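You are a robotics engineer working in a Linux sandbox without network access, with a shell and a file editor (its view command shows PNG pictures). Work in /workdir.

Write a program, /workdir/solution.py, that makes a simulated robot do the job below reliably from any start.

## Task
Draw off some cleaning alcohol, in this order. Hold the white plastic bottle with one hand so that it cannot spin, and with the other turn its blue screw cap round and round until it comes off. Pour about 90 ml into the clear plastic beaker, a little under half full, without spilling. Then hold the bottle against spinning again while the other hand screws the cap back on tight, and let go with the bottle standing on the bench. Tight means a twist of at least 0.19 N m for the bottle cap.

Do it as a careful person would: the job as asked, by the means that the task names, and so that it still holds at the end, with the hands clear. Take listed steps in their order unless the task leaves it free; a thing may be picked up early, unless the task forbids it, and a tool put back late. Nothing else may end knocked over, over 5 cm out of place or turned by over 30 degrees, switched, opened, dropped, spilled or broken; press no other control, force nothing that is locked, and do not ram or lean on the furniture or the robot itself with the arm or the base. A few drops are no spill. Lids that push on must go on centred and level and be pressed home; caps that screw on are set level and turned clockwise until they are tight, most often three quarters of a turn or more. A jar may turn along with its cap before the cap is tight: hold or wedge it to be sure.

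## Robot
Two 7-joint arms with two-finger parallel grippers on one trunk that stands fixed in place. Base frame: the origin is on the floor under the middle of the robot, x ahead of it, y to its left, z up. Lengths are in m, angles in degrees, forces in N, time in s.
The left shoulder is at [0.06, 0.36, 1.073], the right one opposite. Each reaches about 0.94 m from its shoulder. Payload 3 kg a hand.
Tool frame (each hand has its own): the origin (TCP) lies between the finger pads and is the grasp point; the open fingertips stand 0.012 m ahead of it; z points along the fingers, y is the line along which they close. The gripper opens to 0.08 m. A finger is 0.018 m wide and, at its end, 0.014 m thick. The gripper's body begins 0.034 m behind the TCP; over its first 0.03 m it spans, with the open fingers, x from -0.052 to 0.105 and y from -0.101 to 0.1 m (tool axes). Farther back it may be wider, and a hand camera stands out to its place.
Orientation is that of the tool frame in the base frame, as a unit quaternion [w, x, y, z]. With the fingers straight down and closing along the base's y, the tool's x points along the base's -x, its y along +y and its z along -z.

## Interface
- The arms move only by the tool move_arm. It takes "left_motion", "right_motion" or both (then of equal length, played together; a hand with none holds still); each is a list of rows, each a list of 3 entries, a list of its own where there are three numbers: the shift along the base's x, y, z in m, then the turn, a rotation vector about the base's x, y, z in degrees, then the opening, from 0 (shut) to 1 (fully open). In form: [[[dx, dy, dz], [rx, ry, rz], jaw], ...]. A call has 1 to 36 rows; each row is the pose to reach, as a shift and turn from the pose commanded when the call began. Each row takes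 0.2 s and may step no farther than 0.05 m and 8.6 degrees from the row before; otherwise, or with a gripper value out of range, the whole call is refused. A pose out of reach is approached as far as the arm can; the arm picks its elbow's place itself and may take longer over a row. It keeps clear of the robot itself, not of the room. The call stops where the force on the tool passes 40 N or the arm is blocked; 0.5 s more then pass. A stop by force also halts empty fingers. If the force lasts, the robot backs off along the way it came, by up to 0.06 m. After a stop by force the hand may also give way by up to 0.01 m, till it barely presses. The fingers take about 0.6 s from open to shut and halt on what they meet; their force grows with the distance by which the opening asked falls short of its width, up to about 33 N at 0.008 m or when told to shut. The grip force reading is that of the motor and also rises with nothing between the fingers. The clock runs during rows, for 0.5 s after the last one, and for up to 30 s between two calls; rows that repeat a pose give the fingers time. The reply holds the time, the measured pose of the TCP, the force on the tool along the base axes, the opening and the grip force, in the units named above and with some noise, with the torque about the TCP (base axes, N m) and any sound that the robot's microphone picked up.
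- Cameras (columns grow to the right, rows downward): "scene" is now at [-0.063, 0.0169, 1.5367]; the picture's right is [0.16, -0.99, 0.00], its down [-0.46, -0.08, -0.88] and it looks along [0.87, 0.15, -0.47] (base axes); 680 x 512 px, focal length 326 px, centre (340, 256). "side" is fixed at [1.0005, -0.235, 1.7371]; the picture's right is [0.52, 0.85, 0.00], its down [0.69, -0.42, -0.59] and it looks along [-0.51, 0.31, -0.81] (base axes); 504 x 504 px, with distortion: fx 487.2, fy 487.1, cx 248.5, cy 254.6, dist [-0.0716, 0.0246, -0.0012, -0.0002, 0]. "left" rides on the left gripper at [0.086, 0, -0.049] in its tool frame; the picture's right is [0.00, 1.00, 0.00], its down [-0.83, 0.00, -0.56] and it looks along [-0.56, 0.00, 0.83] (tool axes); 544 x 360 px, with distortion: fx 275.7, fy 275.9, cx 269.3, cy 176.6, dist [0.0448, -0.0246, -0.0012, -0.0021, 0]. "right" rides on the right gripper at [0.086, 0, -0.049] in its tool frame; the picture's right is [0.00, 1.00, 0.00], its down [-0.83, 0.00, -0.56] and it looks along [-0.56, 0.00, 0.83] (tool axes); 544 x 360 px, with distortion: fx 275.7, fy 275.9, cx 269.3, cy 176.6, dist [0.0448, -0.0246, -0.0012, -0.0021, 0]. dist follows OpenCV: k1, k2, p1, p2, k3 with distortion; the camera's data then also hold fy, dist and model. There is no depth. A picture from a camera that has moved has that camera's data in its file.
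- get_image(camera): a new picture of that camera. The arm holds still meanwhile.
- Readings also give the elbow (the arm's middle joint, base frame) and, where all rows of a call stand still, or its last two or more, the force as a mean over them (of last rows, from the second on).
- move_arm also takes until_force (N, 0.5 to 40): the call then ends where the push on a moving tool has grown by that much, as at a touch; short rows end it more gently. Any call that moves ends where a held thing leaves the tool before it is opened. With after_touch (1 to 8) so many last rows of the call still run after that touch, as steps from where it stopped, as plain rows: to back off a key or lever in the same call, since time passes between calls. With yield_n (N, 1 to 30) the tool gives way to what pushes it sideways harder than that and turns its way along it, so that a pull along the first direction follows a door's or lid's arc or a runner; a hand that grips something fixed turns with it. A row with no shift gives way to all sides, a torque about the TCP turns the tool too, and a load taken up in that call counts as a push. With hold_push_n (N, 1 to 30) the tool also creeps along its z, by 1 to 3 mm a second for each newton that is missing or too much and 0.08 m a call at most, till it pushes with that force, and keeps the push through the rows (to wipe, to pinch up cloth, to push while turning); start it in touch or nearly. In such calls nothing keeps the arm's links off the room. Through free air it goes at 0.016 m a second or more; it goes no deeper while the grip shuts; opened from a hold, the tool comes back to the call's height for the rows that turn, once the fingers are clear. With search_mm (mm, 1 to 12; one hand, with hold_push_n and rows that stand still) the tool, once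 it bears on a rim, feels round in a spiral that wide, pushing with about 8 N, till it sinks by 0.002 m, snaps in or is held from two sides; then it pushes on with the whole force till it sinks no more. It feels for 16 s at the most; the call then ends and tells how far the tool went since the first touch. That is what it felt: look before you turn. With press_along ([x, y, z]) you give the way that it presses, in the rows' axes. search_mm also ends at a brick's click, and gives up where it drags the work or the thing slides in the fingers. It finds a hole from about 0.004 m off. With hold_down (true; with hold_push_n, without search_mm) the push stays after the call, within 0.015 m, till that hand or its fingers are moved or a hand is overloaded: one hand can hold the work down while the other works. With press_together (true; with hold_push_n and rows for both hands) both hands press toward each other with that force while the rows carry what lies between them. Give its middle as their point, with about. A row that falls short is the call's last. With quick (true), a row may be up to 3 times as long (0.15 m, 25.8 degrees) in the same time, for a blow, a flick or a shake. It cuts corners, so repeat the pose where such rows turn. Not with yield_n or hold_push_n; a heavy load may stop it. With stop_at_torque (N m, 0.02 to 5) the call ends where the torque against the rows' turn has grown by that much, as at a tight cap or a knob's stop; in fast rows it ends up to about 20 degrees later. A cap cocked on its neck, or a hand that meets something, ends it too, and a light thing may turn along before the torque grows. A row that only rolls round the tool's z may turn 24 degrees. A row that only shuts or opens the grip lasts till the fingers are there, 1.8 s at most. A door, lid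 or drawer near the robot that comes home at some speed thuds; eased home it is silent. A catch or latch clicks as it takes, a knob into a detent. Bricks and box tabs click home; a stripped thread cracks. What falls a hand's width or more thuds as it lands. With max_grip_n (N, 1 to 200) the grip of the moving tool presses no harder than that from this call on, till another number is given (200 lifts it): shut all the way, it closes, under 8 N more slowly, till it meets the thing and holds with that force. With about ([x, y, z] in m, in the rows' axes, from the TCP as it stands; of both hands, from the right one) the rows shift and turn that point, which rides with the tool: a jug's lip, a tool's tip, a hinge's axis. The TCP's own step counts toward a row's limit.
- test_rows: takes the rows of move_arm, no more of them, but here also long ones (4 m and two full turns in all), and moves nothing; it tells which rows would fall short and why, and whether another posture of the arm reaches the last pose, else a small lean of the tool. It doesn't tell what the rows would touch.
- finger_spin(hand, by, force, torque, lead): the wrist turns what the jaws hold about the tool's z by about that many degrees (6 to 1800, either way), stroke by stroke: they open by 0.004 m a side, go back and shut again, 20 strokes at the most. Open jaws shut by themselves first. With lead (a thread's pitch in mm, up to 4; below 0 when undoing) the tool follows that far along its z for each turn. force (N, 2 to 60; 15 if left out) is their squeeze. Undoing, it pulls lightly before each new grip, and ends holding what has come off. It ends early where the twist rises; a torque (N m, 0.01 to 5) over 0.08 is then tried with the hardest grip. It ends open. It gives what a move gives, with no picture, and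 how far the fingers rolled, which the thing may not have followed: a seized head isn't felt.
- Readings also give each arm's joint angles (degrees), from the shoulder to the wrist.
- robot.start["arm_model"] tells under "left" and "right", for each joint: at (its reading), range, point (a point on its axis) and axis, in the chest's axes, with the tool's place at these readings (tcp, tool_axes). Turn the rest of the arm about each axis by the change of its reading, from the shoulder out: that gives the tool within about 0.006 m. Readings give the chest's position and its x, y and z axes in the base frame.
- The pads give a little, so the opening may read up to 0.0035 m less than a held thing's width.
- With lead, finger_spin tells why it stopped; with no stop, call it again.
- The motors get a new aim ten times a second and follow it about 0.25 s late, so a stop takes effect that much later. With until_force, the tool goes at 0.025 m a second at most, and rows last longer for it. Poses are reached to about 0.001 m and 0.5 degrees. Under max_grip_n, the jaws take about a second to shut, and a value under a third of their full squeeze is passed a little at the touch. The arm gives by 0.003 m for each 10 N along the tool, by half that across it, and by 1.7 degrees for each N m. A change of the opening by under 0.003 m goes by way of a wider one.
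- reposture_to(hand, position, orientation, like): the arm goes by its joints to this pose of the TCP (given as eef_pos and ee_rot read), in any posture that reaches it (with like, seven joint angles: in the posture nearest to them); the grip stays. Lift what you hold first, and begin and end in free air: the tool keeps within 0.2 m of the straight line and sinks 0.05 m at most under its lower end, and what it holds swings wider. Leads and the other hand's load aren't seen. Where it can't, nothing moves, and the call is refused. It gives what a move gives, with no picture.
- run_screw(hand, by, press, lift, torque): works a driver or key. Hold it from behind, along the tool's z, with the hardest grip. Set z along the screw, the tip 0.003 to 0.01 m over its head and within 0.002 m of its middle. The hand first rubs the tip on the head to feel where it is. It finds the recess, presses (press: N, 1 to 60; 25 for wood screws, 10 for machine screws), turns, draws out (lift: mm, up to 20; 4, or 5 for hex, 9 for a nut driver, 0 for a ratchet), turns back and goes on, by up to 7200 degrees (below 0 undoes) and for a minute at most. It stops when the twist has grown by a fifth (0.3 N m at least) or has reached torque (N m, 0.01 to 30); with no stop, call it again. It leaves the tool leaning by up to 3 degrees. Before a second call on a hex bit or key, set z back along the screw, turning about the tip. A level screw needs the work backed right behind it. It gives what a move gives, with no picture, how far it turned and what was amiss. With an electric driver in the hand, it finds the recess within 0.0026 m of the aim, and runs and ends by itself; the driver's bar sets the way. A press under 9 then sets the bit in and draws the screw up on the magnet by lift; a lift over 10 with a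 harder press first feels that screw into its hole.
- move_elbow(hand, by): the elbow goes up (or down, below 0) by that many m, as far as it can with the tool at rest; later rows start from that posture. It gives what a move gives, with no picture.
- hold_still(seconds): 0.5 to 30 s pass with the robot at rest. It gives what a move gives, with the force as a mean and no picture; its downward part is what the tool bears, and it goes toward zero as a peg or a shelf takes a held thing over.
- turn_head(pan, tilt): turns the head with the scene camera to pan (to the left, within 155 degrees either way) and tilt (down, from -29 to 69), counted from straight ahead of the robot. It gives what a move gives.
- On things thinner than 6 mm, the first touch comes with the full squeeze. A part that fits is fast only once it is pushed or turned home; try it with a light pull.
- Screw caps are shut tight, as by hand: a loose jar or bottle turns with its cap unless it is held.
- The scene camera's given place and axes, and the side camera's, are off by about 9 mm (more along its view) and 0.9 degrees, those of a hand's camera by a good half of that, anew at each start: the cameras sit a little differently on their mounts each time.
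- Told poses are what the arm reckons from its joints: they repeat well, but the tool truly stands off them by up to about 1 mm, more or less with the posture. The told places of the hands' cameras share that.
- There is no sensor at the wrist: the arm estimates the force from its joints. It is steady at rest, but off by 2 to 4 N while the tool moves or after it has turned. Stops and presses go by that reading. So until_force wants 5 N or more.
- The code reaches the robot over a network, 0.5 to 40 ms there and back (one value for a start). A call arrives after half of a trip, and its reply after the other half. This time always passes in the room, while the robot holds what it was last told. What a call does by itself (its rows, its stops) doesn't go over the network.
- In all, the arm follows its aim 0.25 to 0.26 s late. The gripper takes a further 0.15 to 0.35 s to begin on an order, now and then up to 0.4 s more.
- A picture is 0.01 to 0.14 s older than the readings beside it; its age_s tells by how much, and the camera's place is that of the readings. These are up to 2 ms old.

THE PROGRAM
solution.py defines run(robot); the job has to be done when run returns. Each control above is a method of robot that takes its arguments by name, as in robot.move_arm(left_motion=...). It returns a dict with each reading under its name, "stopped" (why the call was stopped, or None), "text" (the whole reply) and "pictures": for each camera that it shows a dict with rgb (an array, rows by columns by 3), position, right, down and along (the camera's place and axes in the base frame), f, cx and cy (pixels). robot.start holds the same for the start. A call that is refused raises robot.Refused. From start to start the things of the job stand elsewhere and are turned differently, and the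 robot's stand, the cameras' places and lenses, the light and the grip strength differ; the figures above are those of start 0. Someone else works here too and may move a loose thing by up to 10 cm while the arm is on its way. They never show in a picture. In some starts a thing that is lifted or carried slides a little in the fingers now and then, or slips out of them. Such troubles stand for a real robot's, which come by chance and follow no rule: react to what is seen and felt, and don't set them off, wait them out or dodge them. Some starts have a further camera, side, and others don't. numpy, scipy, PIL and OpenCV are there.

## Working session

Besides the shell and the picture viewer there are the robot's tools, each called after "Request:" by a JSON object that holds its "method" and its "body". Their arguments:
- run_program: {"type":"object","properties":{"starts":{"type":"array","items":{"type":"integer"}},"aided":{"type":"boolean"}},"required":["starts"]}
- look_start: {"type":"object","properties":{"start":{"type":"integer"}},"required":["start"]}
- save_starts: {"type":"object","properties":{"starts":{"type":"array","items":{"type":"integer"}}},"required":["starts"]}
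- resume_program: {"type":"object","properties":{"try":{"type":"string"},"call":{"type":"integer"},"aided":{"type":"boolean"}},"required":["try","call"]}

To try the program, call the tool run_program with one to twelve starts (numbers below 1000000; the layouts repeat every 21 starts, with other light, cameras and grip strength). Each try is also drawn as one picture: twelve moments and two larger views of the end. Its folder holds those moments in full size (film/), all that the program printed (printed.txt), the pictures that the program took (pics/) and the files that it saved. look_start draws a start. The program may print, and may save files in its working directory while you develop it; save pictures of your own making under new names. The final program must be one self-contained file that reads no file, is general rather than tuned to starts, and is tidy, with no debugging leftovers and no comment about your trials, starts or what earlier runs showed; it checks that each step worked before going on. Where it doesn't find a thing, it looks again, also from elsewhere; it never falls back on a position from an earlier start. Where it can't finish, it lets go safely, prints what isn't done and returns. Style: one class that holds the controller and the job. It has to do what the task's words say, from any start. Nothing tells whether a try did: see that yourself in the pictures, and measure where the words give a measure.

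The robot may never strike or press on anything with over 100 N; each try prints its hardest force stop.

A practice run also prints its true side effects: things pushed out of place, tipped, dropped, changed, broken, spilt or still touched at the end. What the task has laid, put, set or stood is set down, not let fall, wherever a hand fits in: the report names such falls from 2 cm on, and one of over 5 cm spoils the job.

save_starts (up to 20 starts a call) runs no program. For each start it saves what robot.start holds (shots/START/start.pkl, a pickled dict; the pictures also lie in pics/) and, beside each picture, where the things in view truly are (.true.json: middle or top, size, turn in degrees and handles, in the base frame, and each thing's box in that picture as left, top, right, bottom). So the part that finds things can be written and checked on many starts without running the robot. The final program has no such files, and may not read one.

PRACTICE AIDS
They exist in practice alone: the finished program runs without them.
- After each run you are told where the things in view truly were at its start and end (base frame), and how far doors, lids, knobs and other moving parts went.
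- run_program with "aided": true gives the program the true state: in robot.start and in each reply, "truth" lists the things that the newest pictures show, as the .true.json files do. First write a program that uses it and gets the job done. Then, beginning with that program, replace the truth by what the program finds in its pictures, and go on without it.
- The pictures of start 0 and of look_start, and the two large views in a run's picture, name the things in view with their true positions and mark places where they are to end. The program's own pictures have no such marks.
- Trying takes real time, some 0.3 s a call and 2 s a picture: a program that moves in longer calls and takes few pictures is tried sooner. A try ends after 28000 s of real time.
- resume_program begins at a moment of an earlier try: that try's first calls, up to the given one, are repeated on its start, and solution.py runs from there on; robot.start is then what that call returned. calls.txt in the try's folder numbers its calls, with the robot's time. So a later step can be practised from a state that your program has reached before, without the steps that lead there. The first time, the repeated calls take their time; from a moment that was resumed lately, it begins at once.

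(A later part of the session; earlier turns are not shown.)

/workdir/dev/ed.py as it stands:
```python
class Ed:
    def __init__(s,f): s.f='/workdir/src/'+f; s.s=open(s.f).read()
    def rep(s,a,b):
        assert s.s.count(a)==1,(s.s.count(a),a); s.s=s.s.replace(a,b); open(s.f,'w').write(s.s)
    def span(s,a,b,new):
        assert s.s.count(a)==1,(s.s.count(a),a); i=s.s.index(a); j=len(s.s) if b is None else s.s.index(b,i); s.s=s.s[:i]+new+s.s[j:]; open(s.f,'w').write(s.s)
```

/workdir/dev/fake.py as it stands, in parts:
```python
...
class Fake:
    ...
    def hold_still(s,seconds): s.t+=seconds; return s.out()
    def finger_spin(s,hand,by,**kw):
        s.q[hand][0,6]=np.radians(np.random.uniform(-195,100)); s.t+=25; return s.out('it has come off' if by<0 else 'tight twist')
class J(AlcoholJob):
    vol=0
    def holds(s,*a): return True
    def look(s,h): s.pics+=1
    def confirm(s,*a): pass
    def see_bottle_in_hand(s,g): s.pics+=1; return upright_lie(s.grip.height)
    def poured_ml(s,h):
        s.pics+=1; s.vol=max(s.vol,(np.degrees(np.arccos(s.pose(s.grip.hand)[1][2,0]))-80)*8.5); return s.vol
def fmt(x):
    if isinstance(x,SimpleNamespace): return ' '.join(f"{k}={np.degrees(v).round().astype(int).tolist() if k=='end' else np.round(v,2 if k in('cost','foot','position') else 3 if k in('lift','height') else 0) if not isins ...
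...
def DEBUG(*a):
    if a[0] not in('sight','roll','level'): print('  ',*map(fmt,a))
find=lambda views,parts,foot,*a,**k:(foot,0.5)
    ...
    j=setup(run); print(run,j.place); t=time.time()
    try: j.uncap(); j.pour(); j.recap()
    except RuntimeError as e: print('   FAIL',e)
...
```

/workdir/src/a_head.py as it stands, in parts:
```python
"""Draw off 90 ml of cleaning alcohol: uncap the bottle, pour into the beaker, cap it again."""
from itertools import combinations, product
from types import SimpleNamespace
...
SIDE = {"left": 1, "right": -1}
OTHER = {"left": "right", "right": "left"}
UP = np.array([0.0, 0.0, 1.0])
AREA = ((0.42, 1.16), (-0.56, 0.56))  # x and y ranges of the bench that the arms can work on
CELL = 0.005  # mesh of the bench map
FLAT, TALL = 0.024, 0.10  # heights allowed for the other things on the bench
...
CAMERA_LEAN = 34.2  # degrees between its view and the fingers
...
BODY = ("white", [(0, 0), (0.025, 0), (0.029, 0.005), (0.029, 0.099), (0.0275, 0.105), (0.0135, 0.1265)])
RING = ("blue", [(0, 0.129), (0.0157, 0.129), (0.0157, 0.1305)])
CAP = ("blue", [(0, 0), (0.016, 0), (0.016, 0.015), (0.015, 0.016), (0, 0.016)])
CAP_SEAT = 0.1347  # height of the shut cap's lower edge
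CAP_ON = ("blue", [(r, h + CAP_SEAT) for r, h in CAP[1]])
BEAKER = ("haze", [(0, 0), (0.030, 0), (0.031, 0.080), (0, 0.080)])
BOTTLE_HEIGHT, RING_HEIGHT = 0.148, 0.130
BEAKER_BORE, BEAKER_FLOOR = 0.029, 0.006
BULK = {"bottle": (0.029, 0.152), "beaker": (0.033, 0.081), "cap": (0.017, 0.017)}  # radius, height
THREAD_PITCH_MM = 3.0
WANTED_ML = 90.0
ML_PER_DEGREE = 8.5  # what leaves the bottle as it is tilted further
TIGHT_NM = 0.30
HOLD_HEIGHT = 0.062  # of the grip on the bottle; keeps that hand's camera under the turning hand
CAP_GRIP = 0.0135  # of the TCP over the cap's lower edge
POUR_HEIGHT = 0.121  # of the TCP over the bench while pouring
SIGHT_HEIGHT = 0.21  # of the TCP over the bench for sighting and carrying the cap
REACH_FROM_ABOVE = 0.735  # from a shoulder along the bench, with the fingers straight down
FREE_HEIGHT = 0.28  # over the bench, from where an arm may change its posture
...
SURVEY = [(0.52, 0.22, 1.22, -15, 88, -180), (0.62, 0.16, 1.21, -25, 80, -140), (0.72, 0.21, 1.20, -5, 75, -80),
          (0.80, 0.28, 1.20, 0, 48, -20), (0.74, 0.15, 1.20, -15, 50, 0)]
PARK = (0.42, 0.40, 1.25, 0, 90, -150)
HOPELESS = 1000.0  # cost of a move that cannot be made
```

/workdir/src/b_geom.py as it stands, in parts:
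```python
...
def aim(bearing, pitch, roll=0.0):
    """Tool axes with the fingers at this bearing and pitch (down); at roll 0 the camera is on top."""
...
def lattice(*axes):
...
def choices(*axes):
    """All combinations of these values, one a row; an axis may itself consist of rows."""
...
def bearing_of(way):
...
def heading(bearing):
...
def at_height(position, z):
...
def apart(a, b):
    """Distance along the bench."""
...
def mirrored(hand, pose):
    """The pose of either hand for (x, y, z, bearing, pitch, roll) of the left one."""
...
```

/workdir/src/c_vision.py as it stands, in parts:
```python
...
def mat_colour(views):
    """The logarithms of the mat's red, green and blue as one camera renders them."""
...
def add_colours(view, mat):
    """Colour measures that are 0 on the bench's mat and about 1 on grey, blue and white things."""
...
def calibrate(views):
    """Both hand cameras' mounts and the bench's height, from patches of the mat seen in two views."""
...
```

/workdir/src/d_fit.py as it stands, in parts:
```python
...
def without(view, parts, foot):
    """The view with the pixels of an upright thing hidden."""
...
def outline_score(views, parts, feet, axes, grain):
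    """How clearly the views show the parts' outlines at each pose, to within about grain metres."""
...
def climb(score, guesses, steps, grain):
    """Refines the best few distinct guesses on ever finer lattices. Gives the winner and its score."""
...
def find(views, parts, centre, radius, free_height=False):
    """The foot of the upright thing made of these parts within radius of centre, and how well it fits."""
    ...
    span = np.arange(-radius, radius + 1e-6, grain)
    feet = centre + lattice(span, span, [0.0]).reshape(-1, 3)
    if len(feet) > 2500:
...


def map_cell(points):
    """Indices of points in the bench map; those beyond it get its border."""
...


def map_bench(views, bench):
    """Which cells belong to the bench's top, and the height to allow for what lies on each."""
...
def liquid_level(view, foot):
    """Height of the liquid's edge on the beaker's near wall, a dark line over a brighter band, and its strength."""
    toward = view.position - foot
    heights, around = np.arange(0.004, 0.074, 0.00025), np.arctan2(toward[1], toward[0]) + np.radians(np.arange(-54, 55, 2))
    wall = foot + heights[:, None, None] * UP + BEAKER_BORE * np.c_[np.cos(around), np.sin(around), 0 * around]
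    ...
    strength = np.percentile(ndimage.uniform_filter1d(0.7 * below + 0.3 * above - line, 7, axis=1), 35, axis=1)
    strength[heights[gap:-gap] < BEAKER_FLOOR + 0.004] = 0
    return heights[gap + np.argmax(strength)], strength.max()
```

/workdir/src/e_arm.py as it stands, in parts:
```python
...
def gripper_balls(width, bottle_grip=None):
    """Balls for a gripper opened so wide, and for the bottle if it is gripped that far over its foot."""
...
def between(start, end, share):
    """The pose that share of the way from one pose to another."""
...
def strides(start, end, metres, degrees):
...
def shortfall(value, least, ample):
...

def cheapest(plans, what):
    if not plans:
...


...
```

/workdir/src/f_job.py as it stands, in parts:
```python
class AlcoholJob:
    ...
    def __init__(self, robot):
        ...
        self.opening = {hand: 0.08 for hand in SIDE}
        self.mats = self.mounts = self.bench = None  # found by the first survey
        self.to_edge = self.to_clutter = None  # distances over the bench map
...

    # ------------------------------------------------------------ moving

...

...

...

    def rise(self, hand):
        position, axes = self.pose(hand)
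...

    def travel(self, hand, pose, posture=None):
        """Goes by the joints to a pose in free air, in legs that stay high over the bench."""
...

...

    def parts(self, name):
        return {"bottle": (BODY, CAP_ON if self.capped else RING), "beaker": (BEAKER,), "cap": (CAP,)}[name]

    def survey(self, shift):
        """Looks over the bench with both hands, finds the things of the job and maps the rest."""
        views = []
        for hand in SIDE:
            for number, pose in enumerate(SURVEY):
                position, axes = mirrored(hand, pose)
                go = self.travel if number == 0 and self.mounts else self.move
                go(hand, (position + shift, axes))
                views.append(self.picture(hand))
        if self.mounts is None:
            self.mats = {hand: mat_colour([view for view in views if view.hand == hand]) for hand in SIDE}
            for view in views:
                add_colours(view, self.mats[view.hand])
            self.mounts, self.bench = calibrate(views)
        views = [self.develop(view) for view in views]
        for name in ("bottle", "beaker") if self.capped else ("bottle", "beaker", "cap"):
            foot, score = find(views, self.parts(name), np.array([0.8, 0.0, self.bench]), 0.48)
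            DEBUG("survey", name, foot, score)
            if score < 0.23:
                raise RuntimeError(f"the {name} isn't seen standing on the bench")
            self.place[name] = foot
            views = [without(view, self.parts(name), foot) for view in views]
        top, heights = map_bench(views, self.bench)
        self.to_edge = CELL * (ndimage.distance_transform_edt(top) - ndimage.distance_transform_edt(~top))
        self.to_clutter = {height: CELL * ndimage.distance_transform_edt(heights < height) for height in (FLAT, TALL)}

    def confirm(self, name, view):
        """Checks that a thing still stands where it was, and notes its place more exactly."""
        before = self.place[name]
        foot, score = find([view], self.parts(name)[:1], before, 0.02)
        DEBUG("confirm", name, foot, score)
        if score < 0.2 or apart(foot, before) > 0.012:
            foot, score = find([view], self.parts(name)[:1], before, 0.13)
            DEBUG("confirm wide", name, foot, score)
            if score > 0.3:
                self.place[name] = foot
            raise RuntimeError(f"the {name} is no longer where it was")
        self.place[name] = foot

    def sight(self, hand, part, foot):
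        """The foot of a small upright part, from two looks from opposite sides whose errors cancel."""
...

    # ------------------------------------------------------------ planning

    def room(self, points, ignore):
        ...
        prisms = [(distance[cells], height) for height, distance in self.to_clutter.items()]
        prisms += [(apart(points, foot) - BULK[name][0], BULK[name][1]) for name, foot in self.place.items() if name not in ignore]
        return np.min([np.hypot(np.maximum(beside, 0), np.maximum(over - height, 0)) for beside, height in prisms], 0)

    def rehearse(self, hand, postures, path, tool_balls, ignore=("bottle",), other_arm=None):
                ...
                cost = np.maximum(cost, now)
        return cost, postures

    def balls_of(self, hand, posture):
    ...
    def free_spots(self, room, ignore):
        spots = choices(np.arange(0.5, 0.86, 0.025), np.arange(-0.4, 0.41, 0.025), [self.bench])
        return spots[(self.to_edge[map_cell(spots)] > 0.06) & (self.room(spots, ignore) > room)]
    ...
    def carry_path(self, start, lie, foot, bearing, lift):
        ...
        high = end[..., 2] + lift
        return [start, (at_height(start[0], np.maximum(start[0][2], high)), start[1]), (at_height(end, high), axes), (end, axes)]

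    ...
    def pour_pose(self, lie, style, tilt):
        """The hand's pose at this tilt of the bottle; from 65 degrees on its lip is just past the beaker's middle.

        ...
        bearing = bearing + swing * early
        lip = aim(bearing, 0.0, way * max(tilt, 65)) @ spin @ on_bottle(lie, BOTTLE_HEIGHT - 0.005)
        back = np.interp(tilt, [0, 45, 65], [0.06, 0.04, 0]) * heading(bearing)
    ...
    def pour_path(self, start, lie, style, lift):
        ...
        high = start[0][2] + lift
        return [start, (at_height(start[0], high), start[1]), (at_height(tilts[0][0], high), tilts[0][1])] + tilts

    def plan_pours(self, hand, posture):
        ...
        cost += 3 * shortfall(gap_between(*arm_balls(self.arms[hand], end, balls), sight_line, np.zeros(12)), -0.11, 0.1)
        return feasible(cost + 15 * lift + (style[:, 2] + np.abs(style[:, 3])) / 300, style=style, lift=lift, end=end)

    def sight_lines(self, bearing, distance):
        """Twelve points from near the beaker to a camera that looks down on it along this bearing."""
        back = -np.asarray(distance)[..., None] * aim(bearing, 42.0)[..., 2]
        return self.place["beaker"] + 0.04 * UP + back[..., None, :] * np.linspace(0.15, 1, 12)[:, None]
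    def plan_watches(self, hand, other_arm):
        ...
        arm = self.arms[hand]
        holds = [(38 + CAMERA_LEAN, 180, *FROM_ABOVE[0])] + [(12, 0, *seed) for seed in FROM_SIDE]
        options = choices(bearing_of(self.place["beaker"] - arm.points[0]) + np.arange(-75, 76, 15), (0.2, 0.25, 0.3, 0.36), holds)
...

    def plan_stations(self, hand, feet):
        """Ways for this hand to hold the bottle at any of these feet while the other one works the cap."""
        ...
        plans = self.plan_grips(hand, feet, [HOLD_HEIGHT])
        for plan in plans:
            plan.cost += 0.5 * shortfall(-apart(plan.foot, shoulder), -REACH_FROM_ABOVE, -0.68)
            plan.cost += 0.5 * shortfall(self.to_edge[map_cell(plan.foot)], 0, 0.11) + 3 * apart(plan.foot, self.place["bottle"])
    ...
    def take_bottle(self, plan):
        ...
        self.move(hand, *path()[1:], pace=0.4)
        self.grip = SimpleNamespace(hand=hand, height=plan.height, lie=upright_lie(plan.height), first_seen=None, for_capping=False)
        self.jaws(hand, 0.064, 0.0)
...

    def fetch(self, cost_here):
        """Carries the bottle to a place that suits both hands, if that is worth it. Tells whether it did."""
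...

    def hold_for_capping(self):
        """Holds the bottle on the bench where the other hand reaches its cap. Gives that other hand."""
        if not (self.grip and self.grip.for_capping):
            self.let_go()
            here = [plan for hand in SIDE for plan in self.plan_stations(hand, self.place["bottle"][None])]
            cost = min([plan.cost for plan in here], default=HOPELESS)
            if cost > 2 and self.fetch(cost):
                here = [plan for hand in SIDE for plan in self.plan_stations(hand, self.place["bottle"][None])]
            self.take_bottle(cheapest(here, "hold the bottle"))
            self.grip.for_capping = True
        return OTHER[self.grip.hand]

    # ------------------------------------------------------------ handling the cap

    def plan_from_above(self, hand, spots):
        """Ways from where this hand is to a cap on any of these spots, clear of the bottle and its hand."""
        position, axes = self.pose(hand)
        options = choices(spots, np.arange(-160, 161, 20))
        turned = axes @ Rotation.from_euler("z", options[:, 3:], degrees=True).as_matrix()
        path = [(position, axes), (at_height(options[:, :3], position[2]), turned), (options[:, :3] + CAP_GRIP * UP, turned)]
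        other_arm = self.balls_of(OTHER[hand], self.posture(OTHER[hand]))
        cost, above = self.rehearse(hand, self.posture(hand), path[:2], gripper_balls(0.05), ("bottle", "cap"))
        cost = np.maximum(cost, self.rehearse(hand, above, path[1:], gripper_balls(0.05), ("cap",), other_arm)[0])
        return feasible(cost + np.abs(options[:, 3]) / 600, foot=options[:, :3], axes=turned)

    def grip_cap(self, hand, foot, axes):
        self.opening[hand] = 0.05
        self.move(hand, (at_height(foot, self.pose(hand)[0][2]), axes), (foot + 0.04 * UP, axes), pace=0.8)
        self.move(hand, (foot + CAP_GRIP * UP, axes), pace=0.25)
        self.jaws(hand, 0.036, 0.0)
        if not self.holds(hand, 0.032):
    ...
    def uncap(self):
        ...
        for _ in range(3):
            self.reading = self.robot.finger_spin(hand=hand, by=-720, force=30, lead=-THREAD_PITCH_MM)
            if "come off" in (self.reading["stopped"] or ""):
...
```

View /workdir/dev/v.png

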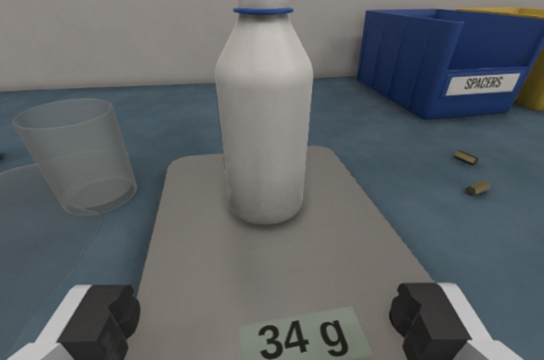

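```bash
cd /workdir && cp -r src dev/src_v1 && cat > dev/p.py <<'EOF'
exec(open('/workdir/dev/ed.py').read())
e=Ed('a_head.py')
e.rep('(0.0157, 0.129), (0.0157, 0.1305)]','(0.0157, 0.129), (0.016, 0.1297), (0.0158, 0.1306)]')
e.rep('BEAKER_BORE, BEAKER_FLOOR = 0.029, 0.006','BEAKER_BORE, BEAKER_FLOOR, ML_PER_METRE = 0.029, 0.0132, 2790')
e.rep('ML_PER_DEGREE = 8.5 ','ML_PER_DEGREE = 9.7 ')
e.rep('''SIGHT_HEIGHT = 0.21  # of the TCP over the bench for sighting and carrying the cap
''','''SIGHT_HEIGHT = 0.21  # of the TCP over the bench for sighting the cap or the neck
CAP_CARRY = 0.178  # of the TCP over the bench with the loose cap
''')
e.rep('''PARK = (''','''SURVEY_SHIFTS = np.array([(0, 0, 0), (-0.04, 0.04, 0.03), (-0.03, -0.04, 0.05)])  # for looking again from elsewhere
PARK = (''')
e.rep('''HOPELESS = 1000.0  # cost of a move that cannot be made
''','''HOPELESS = 1000.0  # cost of a move that cannot be made
ATTEMPTS = 12
''')
e.rep('''CELL = 0.005''','''USUAL_BENCH = 0.9  # height assumed until it is measured
CELL = 0.005''')
e=Ed('c_vision.py'); e.rep('[0.9])','[USUAL_BENCH])')
e=Ed('d_fit.py')
e.rep('lattice(span, span, [0.0])','lattice(span, span, span[::2] if free_height else [0.0])')
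e.rep('np.arange(-54, 55, 2)','np.arange(-46, 47, 2)')
e.rep('heights, around = np.arange(0.004, 0.074','heights, around = np.arange(0.008, 0.072')
e.rep('BEAKER_FLOOR + 0.004','BEAKER_FLOOR + 0.002')
e.rep('''def map_cell(''','''def cap_rise(views, foot, axis, grain):
    """How far above its seat the cap is on a bottle, and how clearly it shows there."""
    rises = np.arange(-0.002, 0.015, 0.0002)
    scores = outline_score(views, (CAP_ON,), foot + rises[:, None] * axis, axis, grain)
    return rises[scores.argmax()], scores.max()


def map_cell(''')
e=Ed('e_arm.py')
e.rep('''def cheapest(''','''def stance(pose, lie):
    """Foot and axis, in the base frame, of a bottle with this lie in a hand at this pose."""
    foot = on_bottle(lie, 0.0)
    return pose[0] + foot @ pose[1].T, (on_bottle(lie, 1.0) - foot) @ pose[1].T


def cheapest(''')

e=Ed('f_job.py')
e.span('        self.mats = self.mounts = self.bench = None','    # ------------------------------------------------------------ moving','''        self.bench = USUAL_BENCH
        self.mats = self.mounts = None  # found by the first survey
        self.to_edge = self.to_clutter = None  # distances over the bench map
        self.place = {}  # feet of the things that stand on the bench
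        self.grip = None  # how the bottle is held
        self.cap_hand = None  # the hand that holds the loose cap
        self.way_back = []  # hands and poses that lead out of the pouring pose
        self.capped, self.to_pour, self.tightened = True, True, False
        self.dry_tilt = 77.0  # nothing more is expected to flow before this tilt
        self.most_seen_ml = 0.0
        self.setbacks = 0
        self.chance = np.random.default_rng(0)

''')
e.span('    def rise(self','    def travel(','''    def wait(self, seconds):
        self.reading = self.robot.hold_still(seconds=seconds)

    def overhead(self, hand, position, axes):
        """The pose in free air over this one, drawn in toward the shoulder where the arm is too short for it."""
        high = at_height(position, self.bench + FREE_HEIGHT)
        to_wrist = high - 0.207 * axes[:, 2] - self.arms[hand].points[0]
        return high - 1.15 * max(0, np.linalg.norm(to_wrist) - 0.765) * heading(bearing_of(to_wrist)), axes

    def rise(self, hand):
        position, axes = self.pose(hand)
        if position[2] < self.bench + FREE_HEIGHT - 0.01:
            clear = at_height(position, max(position[2], self.bench + SIGHT_HEIGHT))
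            self.move(hand, (clear, axes), self.overhead(hand, position, axes))

''')
e.span('    def parts(self','    # ------------------------------------------------------------ planning','''    def survey(self, shift):
        """Looks over the bench with both hands, finds the things of the job and maps the rest."""
        views = []
        for hand in SIDE:
            for number, pose in enumerate(SURVEY):
                position, axes = mirrored(hand, pose)
                (self.move if number else self.travel)(hand, (position + shift, axes))
                views.append(self.picture(hand))
        if self.mounts is None:
            self.mats = {hand: mat_colour([view for view in views if view.hand == hand]) for hand in SIDE}
            for view in views:
                add_colours(view, self.mats[view.hand])
            self.mounts, self.bench = calibrate(views)
        views = [self.develop(view) for view in views]
        self.place = {}
        self.locate("bottle", views)
        self.capped = cap_rise(views, self.place["bottle"], UP, 0.002)[1] > 0.3
        DEBUG("capped", *cap_rise(views, self.place["bottle"], UP, 0.002))
        views = [without(view, (BODY, RING, CAP_ON), self.place["bottle"]) for view in views]
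        for name in ("beaker",) if self.capped else ("cap", "beaker"):
            self.locate(name, views)
            views = [without(view, (THINGS[name].part,), self.place[name]) for view in views]
        top, heights = map_bench(views, self.bench)
        self.to_edge = CELL * (ndimage.distance_transform_edt(top) - ndimage.distance_transform_edt(~top))
        self.to_clutter = {height: CELL * ndimage.distance_transform_edt(heights < height) for height in (FLAT, TALL)}

    def locate(self, name, views):
        foot, score = find(views, (THINGS[name].part,), np.array([0.8, 0.0, self.bench]), 0.56)
        DEBUG("survey", name, foot, score)
        if score < THINGS[name].least_score:
            raise RuntimeError(f"the {name} isn't seen standing on the bench")
        self.place[name] = foot

    def confirm(self, name, view, may_be_hidden=False):
        """Checks that a thing still stands where it was. Gives its foot as this view shows it."""
        thing, before = THINGS[name], self.place[name]
        foot, score = find([view], (thing.part,), before, 0.02)
        DEBUG("confirm", name, foot, score)
        if score < thing.least_score or apart(foot, before) > 0.012:
            foot, score = find([view], (thing.part,), before, 0.12)
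            DEBUG("confirm wide", name, foot, score)
            moved = score > thing.least_score + 0.12 and apart(foot, before) > 0.012
            if moved:
                self.place[name] = foot
            if moved or not may_be_hidden:
                raise RuntimeError(f"the {name} is no longer seen where it was")
        elif apart(foot, before) > 0.004 and not may_be_hidden:
            self.place[name] = foot
        return foot

    def sight(self, hand, part, foot):
        """The foot of a small upright part, from two looks from opposite sides whose errors cancel."""
        position = at_height(foot, self.bench + SIGHT_HEIGHT)
        bearing = bearing_of(foot - self.arms[hand].points[0])
        rolls = [(position, aim(bearing, 90, -SIDE[hand] * roll)) for roll in np.linspace(45, 225, 10)]
        self.travel(hand, self.overhead(hand, *rolls[0]))
        self.move(hand, rolls[0])
        views = [self.look(hand)]
        self.follow(hand, [(self.pose(hand)[0], self.pose(hand)[1] @ rolls[0][1].T @ axes) for _, axes in rolls[1:]])
        self.move(hand, rolls[-1])
        views.append(self.look(hand))
        found, score = find(views, (part,), foot, 0.014, free_height=True)
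        DEBUG("sight", foot, found, score)
        if score < 0.4:
            raise RuntimeError("the cap or the neck isn't seen from above")
        return found

    def see_in_hand(self, hand, parts, guesses):
        """The lie of the held parts that best fits a picture from their hand. It leans only if the guesses do."""
        view, pose = self.look(hand), self.pose(hand)
        view.hidden[:] = False
        lie, fit = climb(lambda lies, grain: outline_score([view], parts, *stance(pose, lies), grain),
                         guesses, [0.003, 0.001, 0.003, min(0.06, np.ptp(guesses[:, 3]))], 0.003)
        DEBUG("in hand", (lie[:3] * 1000).round(1), np.degrees(lie[3]).round(1), round(fit, 2))
        if fit < 0.2:
            raise RuntimeError(f"what the {hand} hand should hold isn't seen in it")
        return lie

    def bottle_parts(self):
        return (BODY, RING, CAP_ON) if self.capped else (BODY, RING)

    def check_grip(self):
        """Notes how the bottle lies in the fingers now, and objects if it has slid far."""
        grip = self.grip
        if self.reading[f"{grip.hand}_gripper_width"] < 0.015:
            raise RuntimeError("the bottle has slipped out of the fingers")
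        slides = choices(np.arange(-0.054, 0.0091, 0.003), [0], np.arange(-0.018, 0.0331, 0.003), np.arange(-4, 5) * 0.09)
        seen = self.see_in_hand(grip.hand, self.bottle_parts(), grip.first_seen + slides)
        grip.lie = upright_lie(grip.height) + seen - grip.first_seen
        if np.any(np.abs(grip.lie - grip.known_lie) > [0.015, 0.008, 0.009, 0.14]):
            grip.known_lie = grip.lie
            raise RuntimeError("the bottle has slid in the fingers")

''')
e.rep('''        prisms += [(apart(points, foot) - BULK[name][0], BULK[name][1]) for name, foot in self.place.items() if name not in ignore]
''','''        prisms += [(apart(points, foot) - THINGS[name].radius, THINGS[name].height)
                   for name, foot in self.place.items() if name not in ignore]
''')
e.rep('''        return cost, postures
''','''        # After a setback, chance has a say among the good ways, so that the same one isn't taken again and again.
        return cost + self.chance.uniform(0, 0.25 * self.setbacks, count), postures
''')
e.rep("(at_height(start[0], np.maximum(start[0][2], high)), start[1])","(at_height(start[0], high), start[1])")
e.rep("BOTTLE_HEIGHT - 0.005","BOTTLE_HEIGHT - 0.001")
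e.rep("its lip is just past the beaker's middle","its lip is over the beaker's middle")
e.rep("aim(bearing, 42.0)","aim(bearing, 45.0)")
e.rep("(38 + CAMERA_LEAN","(41 + CAMERA_LEAN"); e.rep("[(12, 0, *seed)","[(15, 0, *seed)")
e.rep("(style[:, 2] + np.abs(style[:, 3])) / 300","style[:, 2] / 80 + np.abs(style[:, 3]) / 300")
e.rep('''    def plan_stations(''','''    def cap_spots(self, hand, foot):
        """Places on this hand's side of a bottle where its cap may be laid, and their costs."""
        ignore = ("bottle", "cap")
        spots = self.free_spots(0.045, ignore)
        under_way = np.min([self.room(foot + share * (spots - foot), ignore) for share in (0.4, 0.6, 0.8)], 0)
        return spots, (3 * apart(spots, foot) + 0.6 * (under_way < 0.02) + shortfall(self.to_edge[map_cell(spots)], 0.03, 0.12)
                       + shortfall(-apart(spots, self.arms[hand].points[0]), -REACH_FROM_ABOVE, -0.62)
                       + shortfall(apart(spots, self.place["beaker"]), 0.09, 0.2)
                       + shortfall(SIDE[hand] * (spots - foot)[:, 1], 0.1, 0.17))

    def plan_stations(''')
e.rep('''        for plan in plans:
            plan.cost += 0.5 * shortfall(-apart''','''        for_cap = {tuple(foot): self.cap_spots(OTHER[hand], foot)[1].min(initial=9) * self.capped for foot in feet}
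        for plan in plans:
            plan.cost += 0.6 * for_cap[tuple(plan.foot)] + 0.5 * shortfall(-apart''')
e.rep("np.arange(-0.4, 0.41, 0.025)","np.arange(-0.45, 0.46, 0.025)")
e.span("        self.grip = SimpleNamespace(hand=hand, height","    def fetch(",'''        lie = upright_lie(plan.height)
        self.grip = SimpleNamespace(hand=hand, height=plan.height, lie=lie, known_lie=lie, first_seen=lie, aloft=False)
        self.jaws(hand, 0.064, 0.0)
        if not self.holds(hand, 0.058):
            raise RuntimeError("the fingers didn't close on the bottle")
        near = np.arange(-0.009, 0.0091, 0.003)
        self.grip.first_seen = self.see_in_hand(hand, self.bottle_parts(), lie + choices(near, near / 3, near, [0]))
        if np.abs(self.grip.first_seen - lie).max() > 0.007:
            raise RuntimeError("the bottle isn't in the middle of the fingers")

    def carry(self, *poses, watcher=None):
        """Moves the bottle gently, with a look every few centimetres; the hand makes up for small slides."""
        hand, lie = self.grip.hand, self.grip.lie
        self.grip.aloft = True
        for start, end in zip((self.pose(hand),) + poses, poses):
            legs = strides(start, end, 0.09, 50) if strides(start, end, 0.002, 1) > 1 else 0
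            for leg in range(1, legs + 1):
                position, axes = between(start, end, leg / legs)
                self.move(hand, (position - axes[:, 0] * (self.grip.lie - lie)[0], axes), pace=0.6)
                self.check_grip()
                if watcher:
                    self.confirm("beaker", self.look(watcher), may_be_hidden=True)

    def set_down(self, plan):
        hand = self.grip.hand
        self.carry(*self.carry_path(self.pose(hand), self.grip.lie, plan.foot, plan.bearing, plan.lift)[1:3])
        self.move(hand, self.carry_path(self.pose(hand), self.grip.lie, plan.foot, plan.bearing, 0.007)[2], pace=0.4)
        if not self.touch_down(hand, 0.016):
            raise RuntimeError("the bottle didn't meet the bench")
        self.place["bottle"], self.grip.aloft = plan.foot, False
        self.let_go()

    def let_go(self):
        """Opens the fingers little by little, so that the bottle stays put, and withdraws."""
        if self.grip:
            hand, self.grip = self.grip.hand, None
            width = self.reading[f"{hand}_gripper_width"]
            self.jaws(hand, *np.minimum(width + np.array([0.004, 0.008, 0.08]), 0.08))
            self.move(hand, self.grip_path(*self.pose(hand))[1], pace=0.4)
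            view = self.look(hand)
            self.rise(hand)
            self.confirm("bottle", view)

''')
e.span("    def hold_for_capping(","    # ------------------------------------------------------------ handling the cap",'''    def hold_for_capping(self):
        """Holds the bottle on the bench where the other hand reaches its cap. Gives that other hand."""
        def here():
            return [plan for hand in SIDE for plan in self.plan_stations(hand, self.place["bottle"][None])]

        plans = here()
        cost = min([plan.cost for plan in plans], default=HOPELESS)
        if cost > (2.5 if self.capped else 9) and self.fetch(cost):
            plans = here()
        self.take_bottle(cheapest(plans, "hold the bottle"))
        return OTHER[self.grip.hand]

    def hold_for_pouring(self):
        """Takes the bottle anew unless the present grip suits. Gives the plans for pouring and for watching."""
        plan, watch = self.plan_watched_pour() if self.grip else (None, None)
        if plan is None or plan.cost > 4.5:
            self.let_go()
            grips = []
            for hand in SIDE:
                for grip in self.plan_grips(hand, [self.place["bottle"]], [HOLD_HEIGHT]):
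                    if sum(other.hand == hand and other.end[4] * grip.end[4] > 0 for other in grips) < 2:
                        grip.cost += min([plan.cost for plan in self.plan_pours(hand, grip.end)], default=HOPELESS)
                        grips.append(grip)
            self.take_bottle(cheapest([grip for grip in grips if grip.cost < HOPELESS], "pour into the beaker"))
            plan, watch = self.plan_watched_pour()
        if plan is None:
            raise RuntimeError("found no way to watch the beaker while pouring")
        return plan, watch

''')
e.span("    def plan_from_above(",None,'''    def plan_from_above(self, hand, spots, costs):
        """Ways from where this hand is to a cap on any of these spots, clear of the bottle and its hand."""
        position, axes = self.pose(hand)
        options = choices(np.c_[spots, costs], np.arange(-160, 161, 20))
        turned = aim(bearing_of(axes[:, 0]) + options[:, 4], 90.0)
        path = [(position, axes), (at_height(options[:, :3], position[2]), turned), (options[:, :3] + CAP_GRIP * UP, turned)]
        other_arm = self.balls_of(OTHER[hand], self.posture(OTHER[hand]))
        cost, above = self.rehearse(hand, self.posture(hand), path[:2], gripper_balls(0.05), ("bottle", "cap"))
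        cost = np.maximum(cost, self.rehearse(hand, above, path[1:], gripper_balls(0.05), ("cap",), other_arm)[0])
        return feasible(cost + options[:, 3] + np.abs(options[:, 4]) / 600, foot=options[:, :3], axes=turned)

    def grip_cap(self, hand, foot, axes):
        self.move(hand, (foot + CAP_GRIP * UP, axes), pace=0.25)
        self.jaws(hand, 0.036, 0.0)
        if not self.holds(hand, 0.032):
            raise RuntimeError("the fingers didn't close on the cap")

    def lay_cap_aside(self):
        hand = self.cap_hand
        spots, costs = self.cap_spots(hand, self.place["bottle"])
        best = np.argsort(costs)[:60]
        plan = cheapest(self.plan_from_above(hand, spots[best], costs[best]), "lay the cap aside")
        DEBUG("cap spot", plan.foot, plan.cost)
        self.move(hand, (at_height(plan.foot, self.pose(hand)[0][2]), plan.axes), pace=0.5)
        self.move(hand, (plan.foot + (CAP_GRIP + 0.012) * UP, plan.axes), pace=0.6)
        self.touch_down(hand, 0.018)
        self.place["cap"], self.cap_hand = plan.foot, None
        self.jaws(hand, 0.034, 0.038, 0.05)
        self.move(hand, (plan.foot + 0.06 * UP, plan.axes), pace=0.4)
        self.confirm("cap", self.look(hand))
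        self.opening[hand] = 0.08
        self.rise(hand)

    def pick_up_cap(self, hand):
        """Grips the cap that lies on the bench. Gives its lie in the fingers as the camera sees it."""
        cap = self.place["cap"] = at_height(self.sight(hand, CAP, self.place["cap"]), self.bench)
        axes = cheapest(self.plan_from_above(hand, [cap], [0]), "pick up the cap").axes
        self.opening[hand] = 0.05
        self.move(hand, (cap + SIGHT_HEIGHT * UP, axes), (cap + 0.05 * UP, axes), pace=0.8)
        self.confirm("cap", self.look(hand))
        self.grip_cap(hand, self.place["cap"] + 0.001 * UP, axes)
        near = np.arange(-0.006, 0.0061, 0.003)
        first_seen = self.see_in_hand(hand, (CAP_ON,), CAP_LIE + choices(near, near / 3, near, [0]))
        self.cap_hand = hand
        return first_seen

    def set_cap_on(self, hand, neck, first_seen):
        """Brings the held cap over the neck of a bottle with that foot and lowers it onto the thread."""
        position, axes = self.pose(hand)
        self.move(hand, (position + 0.015 * UP, axes), pace=0.25)
        self.move(hand, *[(at_height(over, self.bench + CAP_CARRY), axes) for over in (position, neck)], pace=0.5)
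        near = np.arange(-0.012, 0.0121, 0.003)
        slide = self.see_in_hand(hand, (CAP_ON,), first_seen + choices(near, [0], near, near * 30)) - first_seen
        if not self.holds(hand, 0.032) or np.any(np.abs(slide) > [0.007, 0.004, 0.009, 0.1]):
            raise RuntimeError("the cap has slid in the fingers")
        on_seat = neck + (CAP_SEAT + CAP_GRIP + 0.001) * UP - axes @ slide[:3]
        self.move(hand, (on_seat + 0.019 * UP, axes), pace=0.3)
        self.touch_down(hand, 0.021)
        if self.pose(hand)[0][2] > on_seat[2] + 0.007:
            self.follow(hand, [self.pose(hand)] * 3, hold_push_n=8, search_mm=6)
        DEBUG("on neck", self.pose(hand)[0] - on_seat)
        if self.pose(hand)[0][2] > on_seat[2] + 0.007 or self.cap_off_seat() > 0.0055:
            self.move(hand, (at_height(self.pose(hand)[0], self.bench + CAP_CARRY), axes), pace=0.3)
            raise RuntimeError("the cap didn't go over the neck")
        self.cap_hand, self.capped = None, True
        self.jaws(hand, 0.035, 0.05)

    def cap_off_seat(self):
        """How far the cap is above its seat, as the hand that holds the bottle sees it."""
        view = self.look(self.grip.hand)
        rise, score = cap_rise([view], *stance(self.pose(self.grip.hand), self.grip.first_seen), 0.001)
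        DEBUG("cap rise", rise, score)
        return rise if score > 0.1 else BOTTLE_HEIGHT - CAP_SEAT

    # ------------------------------------------------------------ the job

    def uncap(self):
        hand = self.hold_for_capping()
        cap = self.sight(hand, CAP, self.place["bottle"] + CAP_SEAT * UP)
        axes = aim(bearing_of(self.pose(hand)[1][:, 0]), 90.0)
        self.opening[hand] = 0.05
        self.move(hand, (cap + 0.04 * UP, axes), pace=0.6)
        self.grip_cap(hand, cap, axes)
        for force in (30, 45, 60):
            self.reading = self.robot.finger_spin(hand=hand, by=-720, force=force, lead=-THREAD_PITCH_MM)
            if "come off" in (self.reading["stopped"] or ""):
                break
        else:
            raise RuntimeError("the cap didn't come off")
        self.jaws(hand, 0.0)
        position, axes = self.pose(hand)
        self.move(hand, (at_height(position, self.bench + CAP_CARRY), axes), pace=0.25)
        if not self.holds(hand, 0.032):
            raise RuntimeError("the cap slipped out of the fingers")
        self.cap_hand, self.capped = hand, False
        self.lay_cap_aside()

    def poured_ml(self, hand):
        """What this hand's camera sees in the beaker."""
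        for _ in range(3):
            view = self.look(hand)
            level, strength = liquid_level(view, self.confirm("beaker", view))
            seen = ML_PER_METRE * (level - BEAKER_FLOOR) if strength > 0.016 else 0.0
            DEBUG("level", level, strength, round(seen))
            if seen > self.most_seen_ml - 15:
                self.most_seen_ml = max(self.most_seen_ml, seen)
                return seen
        raise RuntimeError("the liquid in the beaker isn't seen clearly")

    def tilt_till_enough(self, style):
        """Tilts the bottle step by step, by less as less is missing."""
        hand, tilt, missing = self.grip.hand, self.dry_tilt, WANTED_ML - self.most_seen_ml
        while missing > 3:
            tilt += np.clip(0.55 * missing / ML_PER_DEGREE, 0.4, 2.5)
            DEBUG("tilt", tilt, missing)
            if tilt > 100:
                raise RuntimeError("no more liquid is seen to arrive in the beaker")
            self.move(hand, self.pour_pose(self.grip.lie, style, tilt), pace=0.25)
            self.dry_tilt = max(self.dry_tilt, tilt - 3)
            self.wait(3.5)
            self.check_grip()
            missing = WANTED_ML - self.poured_ml(OTHER[hand])

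    def retrace(self, keep=0):
        while len(self.way_back) > keep:
            self.move(*self.way_back.pop(), pace=0.6)
            self.wait(1)

    def pour(self):
        plan, watch = self.hold_for_pouring()
        hand, watcher = self.grip.hand, OTHER[self.grip.hand]
        home = SimpleNamespace(foot=self.place["bottle"], bearing=bearing_of(self.pose(hand)[1][:, 2]), lift=plan.lift)

        def tilt_to(tilt):
            self.carry(self.pour_pose(self.grip.lie, plan.style, tilt), watcher=watcher)
            self.way_back.append((hand, self.pose(hand)))

        self.travel(watcher, watch.high, watch.start)
        self.confirm("beaker", self.look(watcher), may_be_hidden=True)
        self.carry(*plan.path[1:3], watcher=watcher)
        tilt_to(0)
        tilt_to(45)
        self.way_back.insert(1, (watcher, watch.high))
        self.move(watcher, watch.low, pace=0.8)
        while self.poured_ml(watcher) < WANTED_ML - 7:
            tilt_to(65)
            self.tilt_till_enough(plan.style)
            self.retrace(keep=3)
        self.to_pour = False
        self.retrace()
        self.check_grip()
        self.set_down(home)

    def recap(self):
        hand = self.hold_for_capping()
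        neck = at_height(self.sight(hand, RING, self.place["bottle"]), self.bench)
        self.set_cap_on(hand, neck, self.pick_up_cap(hand))
        self.grip_cap(hand, neck + (CAP_SEAT + 0.004) * UP, aim(bearing_of(self.pose(hand)[1][:, 0]), 90.0))
        self.opening[hand] = 0.05
        for force in (30, 45, 60):
            self.reading = self.robot.finger_spin(hand=hand, by=720, force=force, torque=TIGHT_NM, lead=THREAD_PITCH_MM)
            if "torque asked" in (self.reading["stopped"] or ""):
                break
        else:
            raise RuntimeError("the cap didn't get tight")
        if self.cap_off_seat() > 0.0012:
            raise RuntimeError("the cap is stuck above its seat")
        self.tightened = True

    def stand_bottle_nearby(self):
        """Sets a lifted bottle down on the nearest free place, or where it came from."""
        hand = self.grip.hand
        self.check_grip()
        below = at_height(self.pose(hand)[0], self.bench)
        spots = self.free_spots(0.06, ("bottle",))
        spots = np.vstack([self.place["bottle"], spots[np.argsort(apart(spots, below))[:30]]])
        plans = self.plan_carries(hand, self.posture(hand), self.grip.lie, spots)
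        for plan in plans:
            plan.cost += 8 * apart(plan.foot, below) + 5 * apart(plan.foot, self.place["bottle"])
        self.set_down(cheapest(plans, "set the bottle down"))

    def clear_hands(self):
        """Sets down whatever is held and takes both hands away."""
        self.retrace()
        if self.cap_hand and self.reading[f"{self.cap_hand}_gripper_width"] > 0.01:
            self.lay_cap_aside()
        self.cap_hand = None
        for hand in SIDE:
            if not (self.grip and self.grip.hand == hand):
                self.jaws(hand, 0.08)
                self.park(hand)
        if self.grip:
            hand = self.grip.hand
            if self.grip.aloft and self.reading[f"{hand}_gripper_width"] > 0.015:
                self.stand_bottle_nearby()
            self.let_go()
            self.park(hand)

    def give_up(self):
        """Lets go as gently as it still can, and tells what isn't done."""
        with suppress(RuntimeError, self.robot.Refused):
            self.clear_hands()
        for hand in SIDE:
            with suppress(RuntimeError, self.robot.Refused):
                if self.opening[hand] == 0:
                    self.touch_down(hand, self.pose(hand)[0][2] - self.bench)
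                    self.jaws(hand, 0.08)
                self.rise(hand)
        left = [("pouring 90 ml into the beaker", self.to_pour), ("screwing the cap back on tight", not self.tightened)]
        print("Not done:", "; ".join(step for step, undone in left if undone) or "seeing the bottle stand free")

    def run(self):
        for self.setbacks in range(ATTEMPTS):
            try:
                if self.setbacks:
                    self.clear_hands()
                self.survey(SURVEY_SHIFTS[self.setbacks % len(SURVEY_SHIFTS)])
                if self.capped and not self.tightened:
                    self.uncap()
                if self.to_pour:
                    self.pour()
                if not self.tightened:
                    self.recap()
                self.clear_hands()
                print(f"Done: about {self.most_seen_ml:.0f} ml are in the beaker and the cap is tight.")
                return
            except (RuntimeError, self.robot.Refused) as trouble:
                DEBUG("SETBACK", trouble)
                print(f"Setback: {trouble}")
        self.give_up()
''')
e=Ed('a_head.py')
e.rep('from itertools','from contextlib import suppress\nfrom itertools')
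e.span('BULK = {','THREAD_PITCH','''THINGS = {"bottle": SimpleNamespace(part=BODY, radius=0.029, height=0.152, least_score=0.2),
          "beaker": SimpleNamespace(part=BEAKER, radius=0.033, height=0.081, least_score=0.2),
          "cap": SimpleNamespace(part=CAP, radius=0.017, height=0.017, least_score=0.35)}
''')
e.rep('''POUR_HEIGHT = ''','''CAP_LIE = np.array([0, 0, CAP_GRIP + CAP_SEAT - RING_HEIGHT, -np.pi / 2])  # of a bottle thought under the held cap
POUR_HEIGHT = ''')
EOF
python dev/p.py && python - <<'EOF'
s=open('/workdir/dev/fake.py').read()
a=s.index('class J('); b=s.index('def fmt')
s=s[:a]+'''class J(AlcoholJob):
    def holds(s,*a): return True
    def look(s,h): s.pics+=1
    def confirm(s,*a,**k): pass
    def cap_off_seat(s): return 0
    def see_in_hand(s,h,parts,g): s.pics+=1; return upright_lie(s.grip.height) if len(parts)>1 else CAP_LIE
    def poured_ml(s,h):
        s.pics+=1; s.most_seen_ml=max(s.most_seen_ml,(np.degrees(np.arccos(s.pose(s.grip.hand)[1][2,0]))-82.3)*9.7); return s.most_seen_ml
'''+s[b:]
s=s.replace("('sight','roll','level')","('sight','tilt','level','on neck')").replace("j.recap()","j.recap(); j.clear_hands()")
open('/workdir/dev/fake.py','w').write(s)
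EOF
(python dev/fake.py 0 1 2 3 4 6 > /tmp/f1 2>&1 & python dev/fake.py 7 8 11 12 16 29 > /tmp/f2 2>&1; wait); cat /tmp/f1 /tmp/f2 | sed -E 's/ +/ /g; s/array//g; s/height=0.062//' | cut -c1-150
```

```text
runs/015_start0 {'bottle': ([0.61 , 0.189, 0.902]), 'beaker': ([ 0.828, -0.106, 0.902])}
 take cost=2.69 hand=right foot=[0.61 0.19 0.9 ] bearing=-0.0  end=[27, 49, 36, 95, -134, 82, -48]
 cap spot [0.675 0.4 0.902] 0.66
 take cost=0.23 hand=right foot=[0.61 0.19 0.9 ] bearing=-0.0  end=[27, 49, 36, 95, -134, 82, -48]
 !repost left 0.25 0.01 [-14. 55. 32. 45. 49. 82. 87.] [-10. 10. 16. 85. 25. 85. 25.]
 FAIL the cap didn't get tight
 cpu 15 sim 327 calls 107 pics 58
runs/015_start1 {'bottle': ([0.638, 0.166, 0.902]), 'beaker': ([ 0.914, -0.151, 0.902])}
 take cost=3.34 hand=right foot=[0.64 0.17 0.9 ] bearing=-3.0  end=[24, 49, 36, 94, -134, 81, -48]
 cap spot [0.7 0.375 0.902] 0.7
 take cost=0.35 hand=right foot=[0.64 0.17 0.9 ] bearing=72.0  end=[37, 39, -1, 98, 135, 57, 29]
 FAIL the cap didn't get tight
 cpu 13 sim 343 calls 114 pics 61
runs/015_start2 {'bottle': ([0.73 , 0.113, 0.902]), 'beaker': ([ 0.879, -0.09 , 0.902])}
 take cost=3.05 hand=right foot=[0.73 0.11 0.9 ] bearing=5.0  end=[40, 45, 1, 88, -134, 54, -33]
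 cap spot [0.675 0.325 0.902] 0.67
 take cost=0.55 hand=right foot=[0.73 0.11 0.9 ] bearing=65.0  end=[30, 45, -1, 88, 134, 54, 33]
 FAIL the cap didn't get tight
 cpu 12 sim 342 calls 114 pics 58
runs/015_start3 {'bottle': ([0.797, 0.237, 0.901]), 'beaker': ([ 0.91 , -0.097, 0.901])}
 fetch 1000.0 4.99 cost=0.27 foot=[0.73 0.2 0.9 ] bearing=21.0 lift=0.018
 take cost=0.0 hand=left foot=[0.8 0.24 0.9 ] bearing=21.0 height=0.085 end=[16, 32, 1, 107, -135, 58, -28]
 take cost=3.2 hand=right foot=[0.73 0.2 0.9 ] bearing=70.0  end=[15, 60, 34, 69, 111, 35, 30]
 cap spot [0.7 0.375 0.901] 0.61
 take cost=0.39 hand=right foot=[0.73 0.2 0.9 ] bearing=70.0  end=[15, 60, 34, 69, 111, 35, 30]
 FAIL the cap didn't get tight
 cpu 12 sim 385 calls 134 pics 71
runs/015_start4 {'bottle': ([0.764, 0.064, 0.901]), 'beaker': ([0.957, 0.177, 0.901])}
 fetch 1000.0 5.58 cost=0.27 foot=[ 0.68 -0.02 0.9 ] bearing=-68.0 lift=0.018
 take cost=0.0 hand=left foot=[0.76 0.06 0.9 ] bearing=-68.0 height=0.085 end=[13, 38, -1, 97, 116, 67, 39]
 take cost=3.66 hand=left foot=[ 0.68 -0.02 0.9 ] bearing=-2.0  end=[39, 31, 1, 111, -136, 62, -25]
 cap spot [ 0.7 -0.35 0.901] 1.66
 take cost=0.45 hand=left foot=[ 0.68 -0.02 0.9 ] bearing=-62.0  end=[25, 31, -1, 111, 136, 62, 25]
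 FAIL the cap didn't get tight
 cpu 23 sim 393 calls 135 pics 65
runs/015_start6 {'bottle': ([0.669, 0.125, 0.902]), 'beaker': ([0.765, 0.079, 0.902])}
 take cost=2.93 hand=right foot=[0.67 0.13 0.9 ] bearing=-6.0  end=[20, 49, 36, 95, -134, 82, -48]
 cap spot [0.7 0.375 0.902] 0.81
 take cost=0.44 hand=right foot=[0.67 0.13 0.9 ] bearing=-6.0  end=[20, 49, 36, 95, -134, 82, -48]
 FAIL the cap didn't get tight
 cpu 12 sim 323 calls 105 pics 52
runs/015_start11 {'bottle': ([ 0.858, -0.057, 0.903]), 'beaker': ([0.733, 0.037, 0.903])}
 fetch 1000.0 7.71 cost=1.28 foot=[ 0.63 -0.02 0.9 ] bearing=66.0 lift=0.018
 take cost=1.57 hand=right foot=[ 0.86 -0.06 0.9 ] bearing=66.0 height=0.085 end=[13, 54, -1, 71, 113, 61, 50]
 take cost=2.88 hand=right foot=[ 0.63 -0.02 0.9 ] bearing=1.0  end=[39, 23, 1, 126, -136, 67, -21]
 cap spot [0.65 0.2 0.903] 0.72
 take cost=0.36 hand=right foot=[ 0.63 -0.02 0.9 ] bearing=1.0  end=[39, 23, 1, 126, -136, 67, -21]
 FAIL the cap didn't get tight
 cpu 13 sim 364 calls 124 pics 57
runs/015_start12 {'bottle': ([0.657, 0.023, 0.901]), 'beaker': ([ 0.635, -0.18 , 0.901])}
 take cost=2.84 hand=right foot=[0.66 0.02 0.9 ] bearing=3.0  end=[40, 29, 1, 115, -136, 63, -24]
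 cap spot [0.7 0.225 0.901] 0.77
 take cost=0.13 hand=right foot=[0.66 0.02 0.9 ] bearing=3.0  end=[40, 29, 1, 115, -136, 63, -24]
 FAIL the cap didn't get tight
 cpu 13 sim 326 calls 107 pics 55
runs/015_start16 {'bottle': ([ 0.776, -0.051, 0.902]), 'beaker': ([ 0.956, -0.205, 0.902])}
 fetch 1000.0 5.23 cost=0.27 foot=[0.65 0.03 0.9 ] bearing=-75.0 lift=0.018
 take cost=0.0 hand=left foot=[ 0.78 -0.05 0.9 ] bearing=-75.0 height=0.085 end=[21, 48, -1, 80, 115, 63, 46]
 take cost=3.24 hand=right foot=[0.65 0.03 0.9 ] bearing=3.0  end=[41, 29, 1, 116, -136, 63, -24]
 cap spot [0.675 0.225 0.902] 0.61
 take cost=2.92 hand=right foot=[0.65 0.03 0.9 ] bearing=3.0  end=[41, 29, 1, 116, -136, 63, -24]
 FAIL found no way to watch the beaker while pouring
 cpu 35 sim 154 calls 62 pics 17
runs/015_start29 {'bottle': ([0.855, 0.182, 0.901]), 'beaker': ([0.727, 0.107, 0.901])}
 fetch 1000.0 5.62 cost=0.46 foot=[0.68 0.23 0.9 ] bearing=-58.0 lift=0.018
 take cost=0.19 hand=left foot=[0.86 0.18 0.9 ] bearing=-58.0 height=0.085 end=[4, 46, -1, 84, 115, 64, 44]
 take cost=3.15 hand=right foot=[0.68 0.23 0.9 ] bearing=14.0  end=[23, 57, 36, 81, -149, 63, -49]
 cap spot [0.7 0.45 0.901] 0.77
 take cost=0.56 hand=right foot=[0.68 0.23 0.9 ] bearing=14.0  end=[23, 57, 36, 81, -149, 63, -49]
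 FAIL the cap didn't get tight
 cpu 10 sim 365 calls 125 pics 60
runs/015_start7 {'bottle': ([ 0.793, -0.027, 0.9 ]), 'beaker': ([ 0.64 , -0.139, 0.9 ])}
 fetch 1000.0 5.06 cost=0.27 foot=[0.7 0.1 0.9] bearing=-73.0 lift=0.018
 take cost=0.0 hand=left foot=[ 0.79 -0.03 0.9 ] bearing=-73.0 height=0.085 end=[19, 49, -1, 79, 115, 63, 46]
 take cost=3.04 hand=right foot=[0.7 0.1 0.9] bearing=-9.0  end=[18, 51, 36, 92, -135, 81, -49]
 cap spot [0.7 0.35 0.9 ] 0.84
 take cost=0.41 hand=right foot=[0.7 0.1 0.9] bearing=-9.0  end=[18, 51, 36, 92, -135, 81, -49]
 !repost left 0.27 -0.02 [ 22. 22. -0. 74. 15. 81. -81.] [ 8. -6. 0. 99. 7. 85. -59.]
 FAIL the cap didn't get tight
 cpu 12 sim 380 calls 131 pics 67
runs/015_start8 {'bottle': ([0.855, 0.182, 0.902]), 'beaker': ([0.727, 0.107, 0.902])}
 fetch 1000.0 5.62 cost=0.46 foot=[0.68 0.23 0.9 ] bearing=-58.0 lift=0.018
 take cost=0.19 hand=left foot=[0.86 0.18 0.9 ] bearing=-58.0 height=0.085 end=[4, 46, -1, 84, 115, 64, 44]
 take cost=3.14 hand=right foot=[0.68 0.23 0.9 ] bearing=14.0  end=[23, 57, 36, 81, -149, 63, -49]
 cap spot [0.7 0.45 0.902] 0.79
 take cost=0.56 hand=right foot=[0.68 0.23 0.9 ] bearing=14.0  end=[23, 57, 36, 81, -149, 63, -49]
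 FAIL the cap didn't get tight
 cpu 11 sim 365 calls 125 pics 60
```

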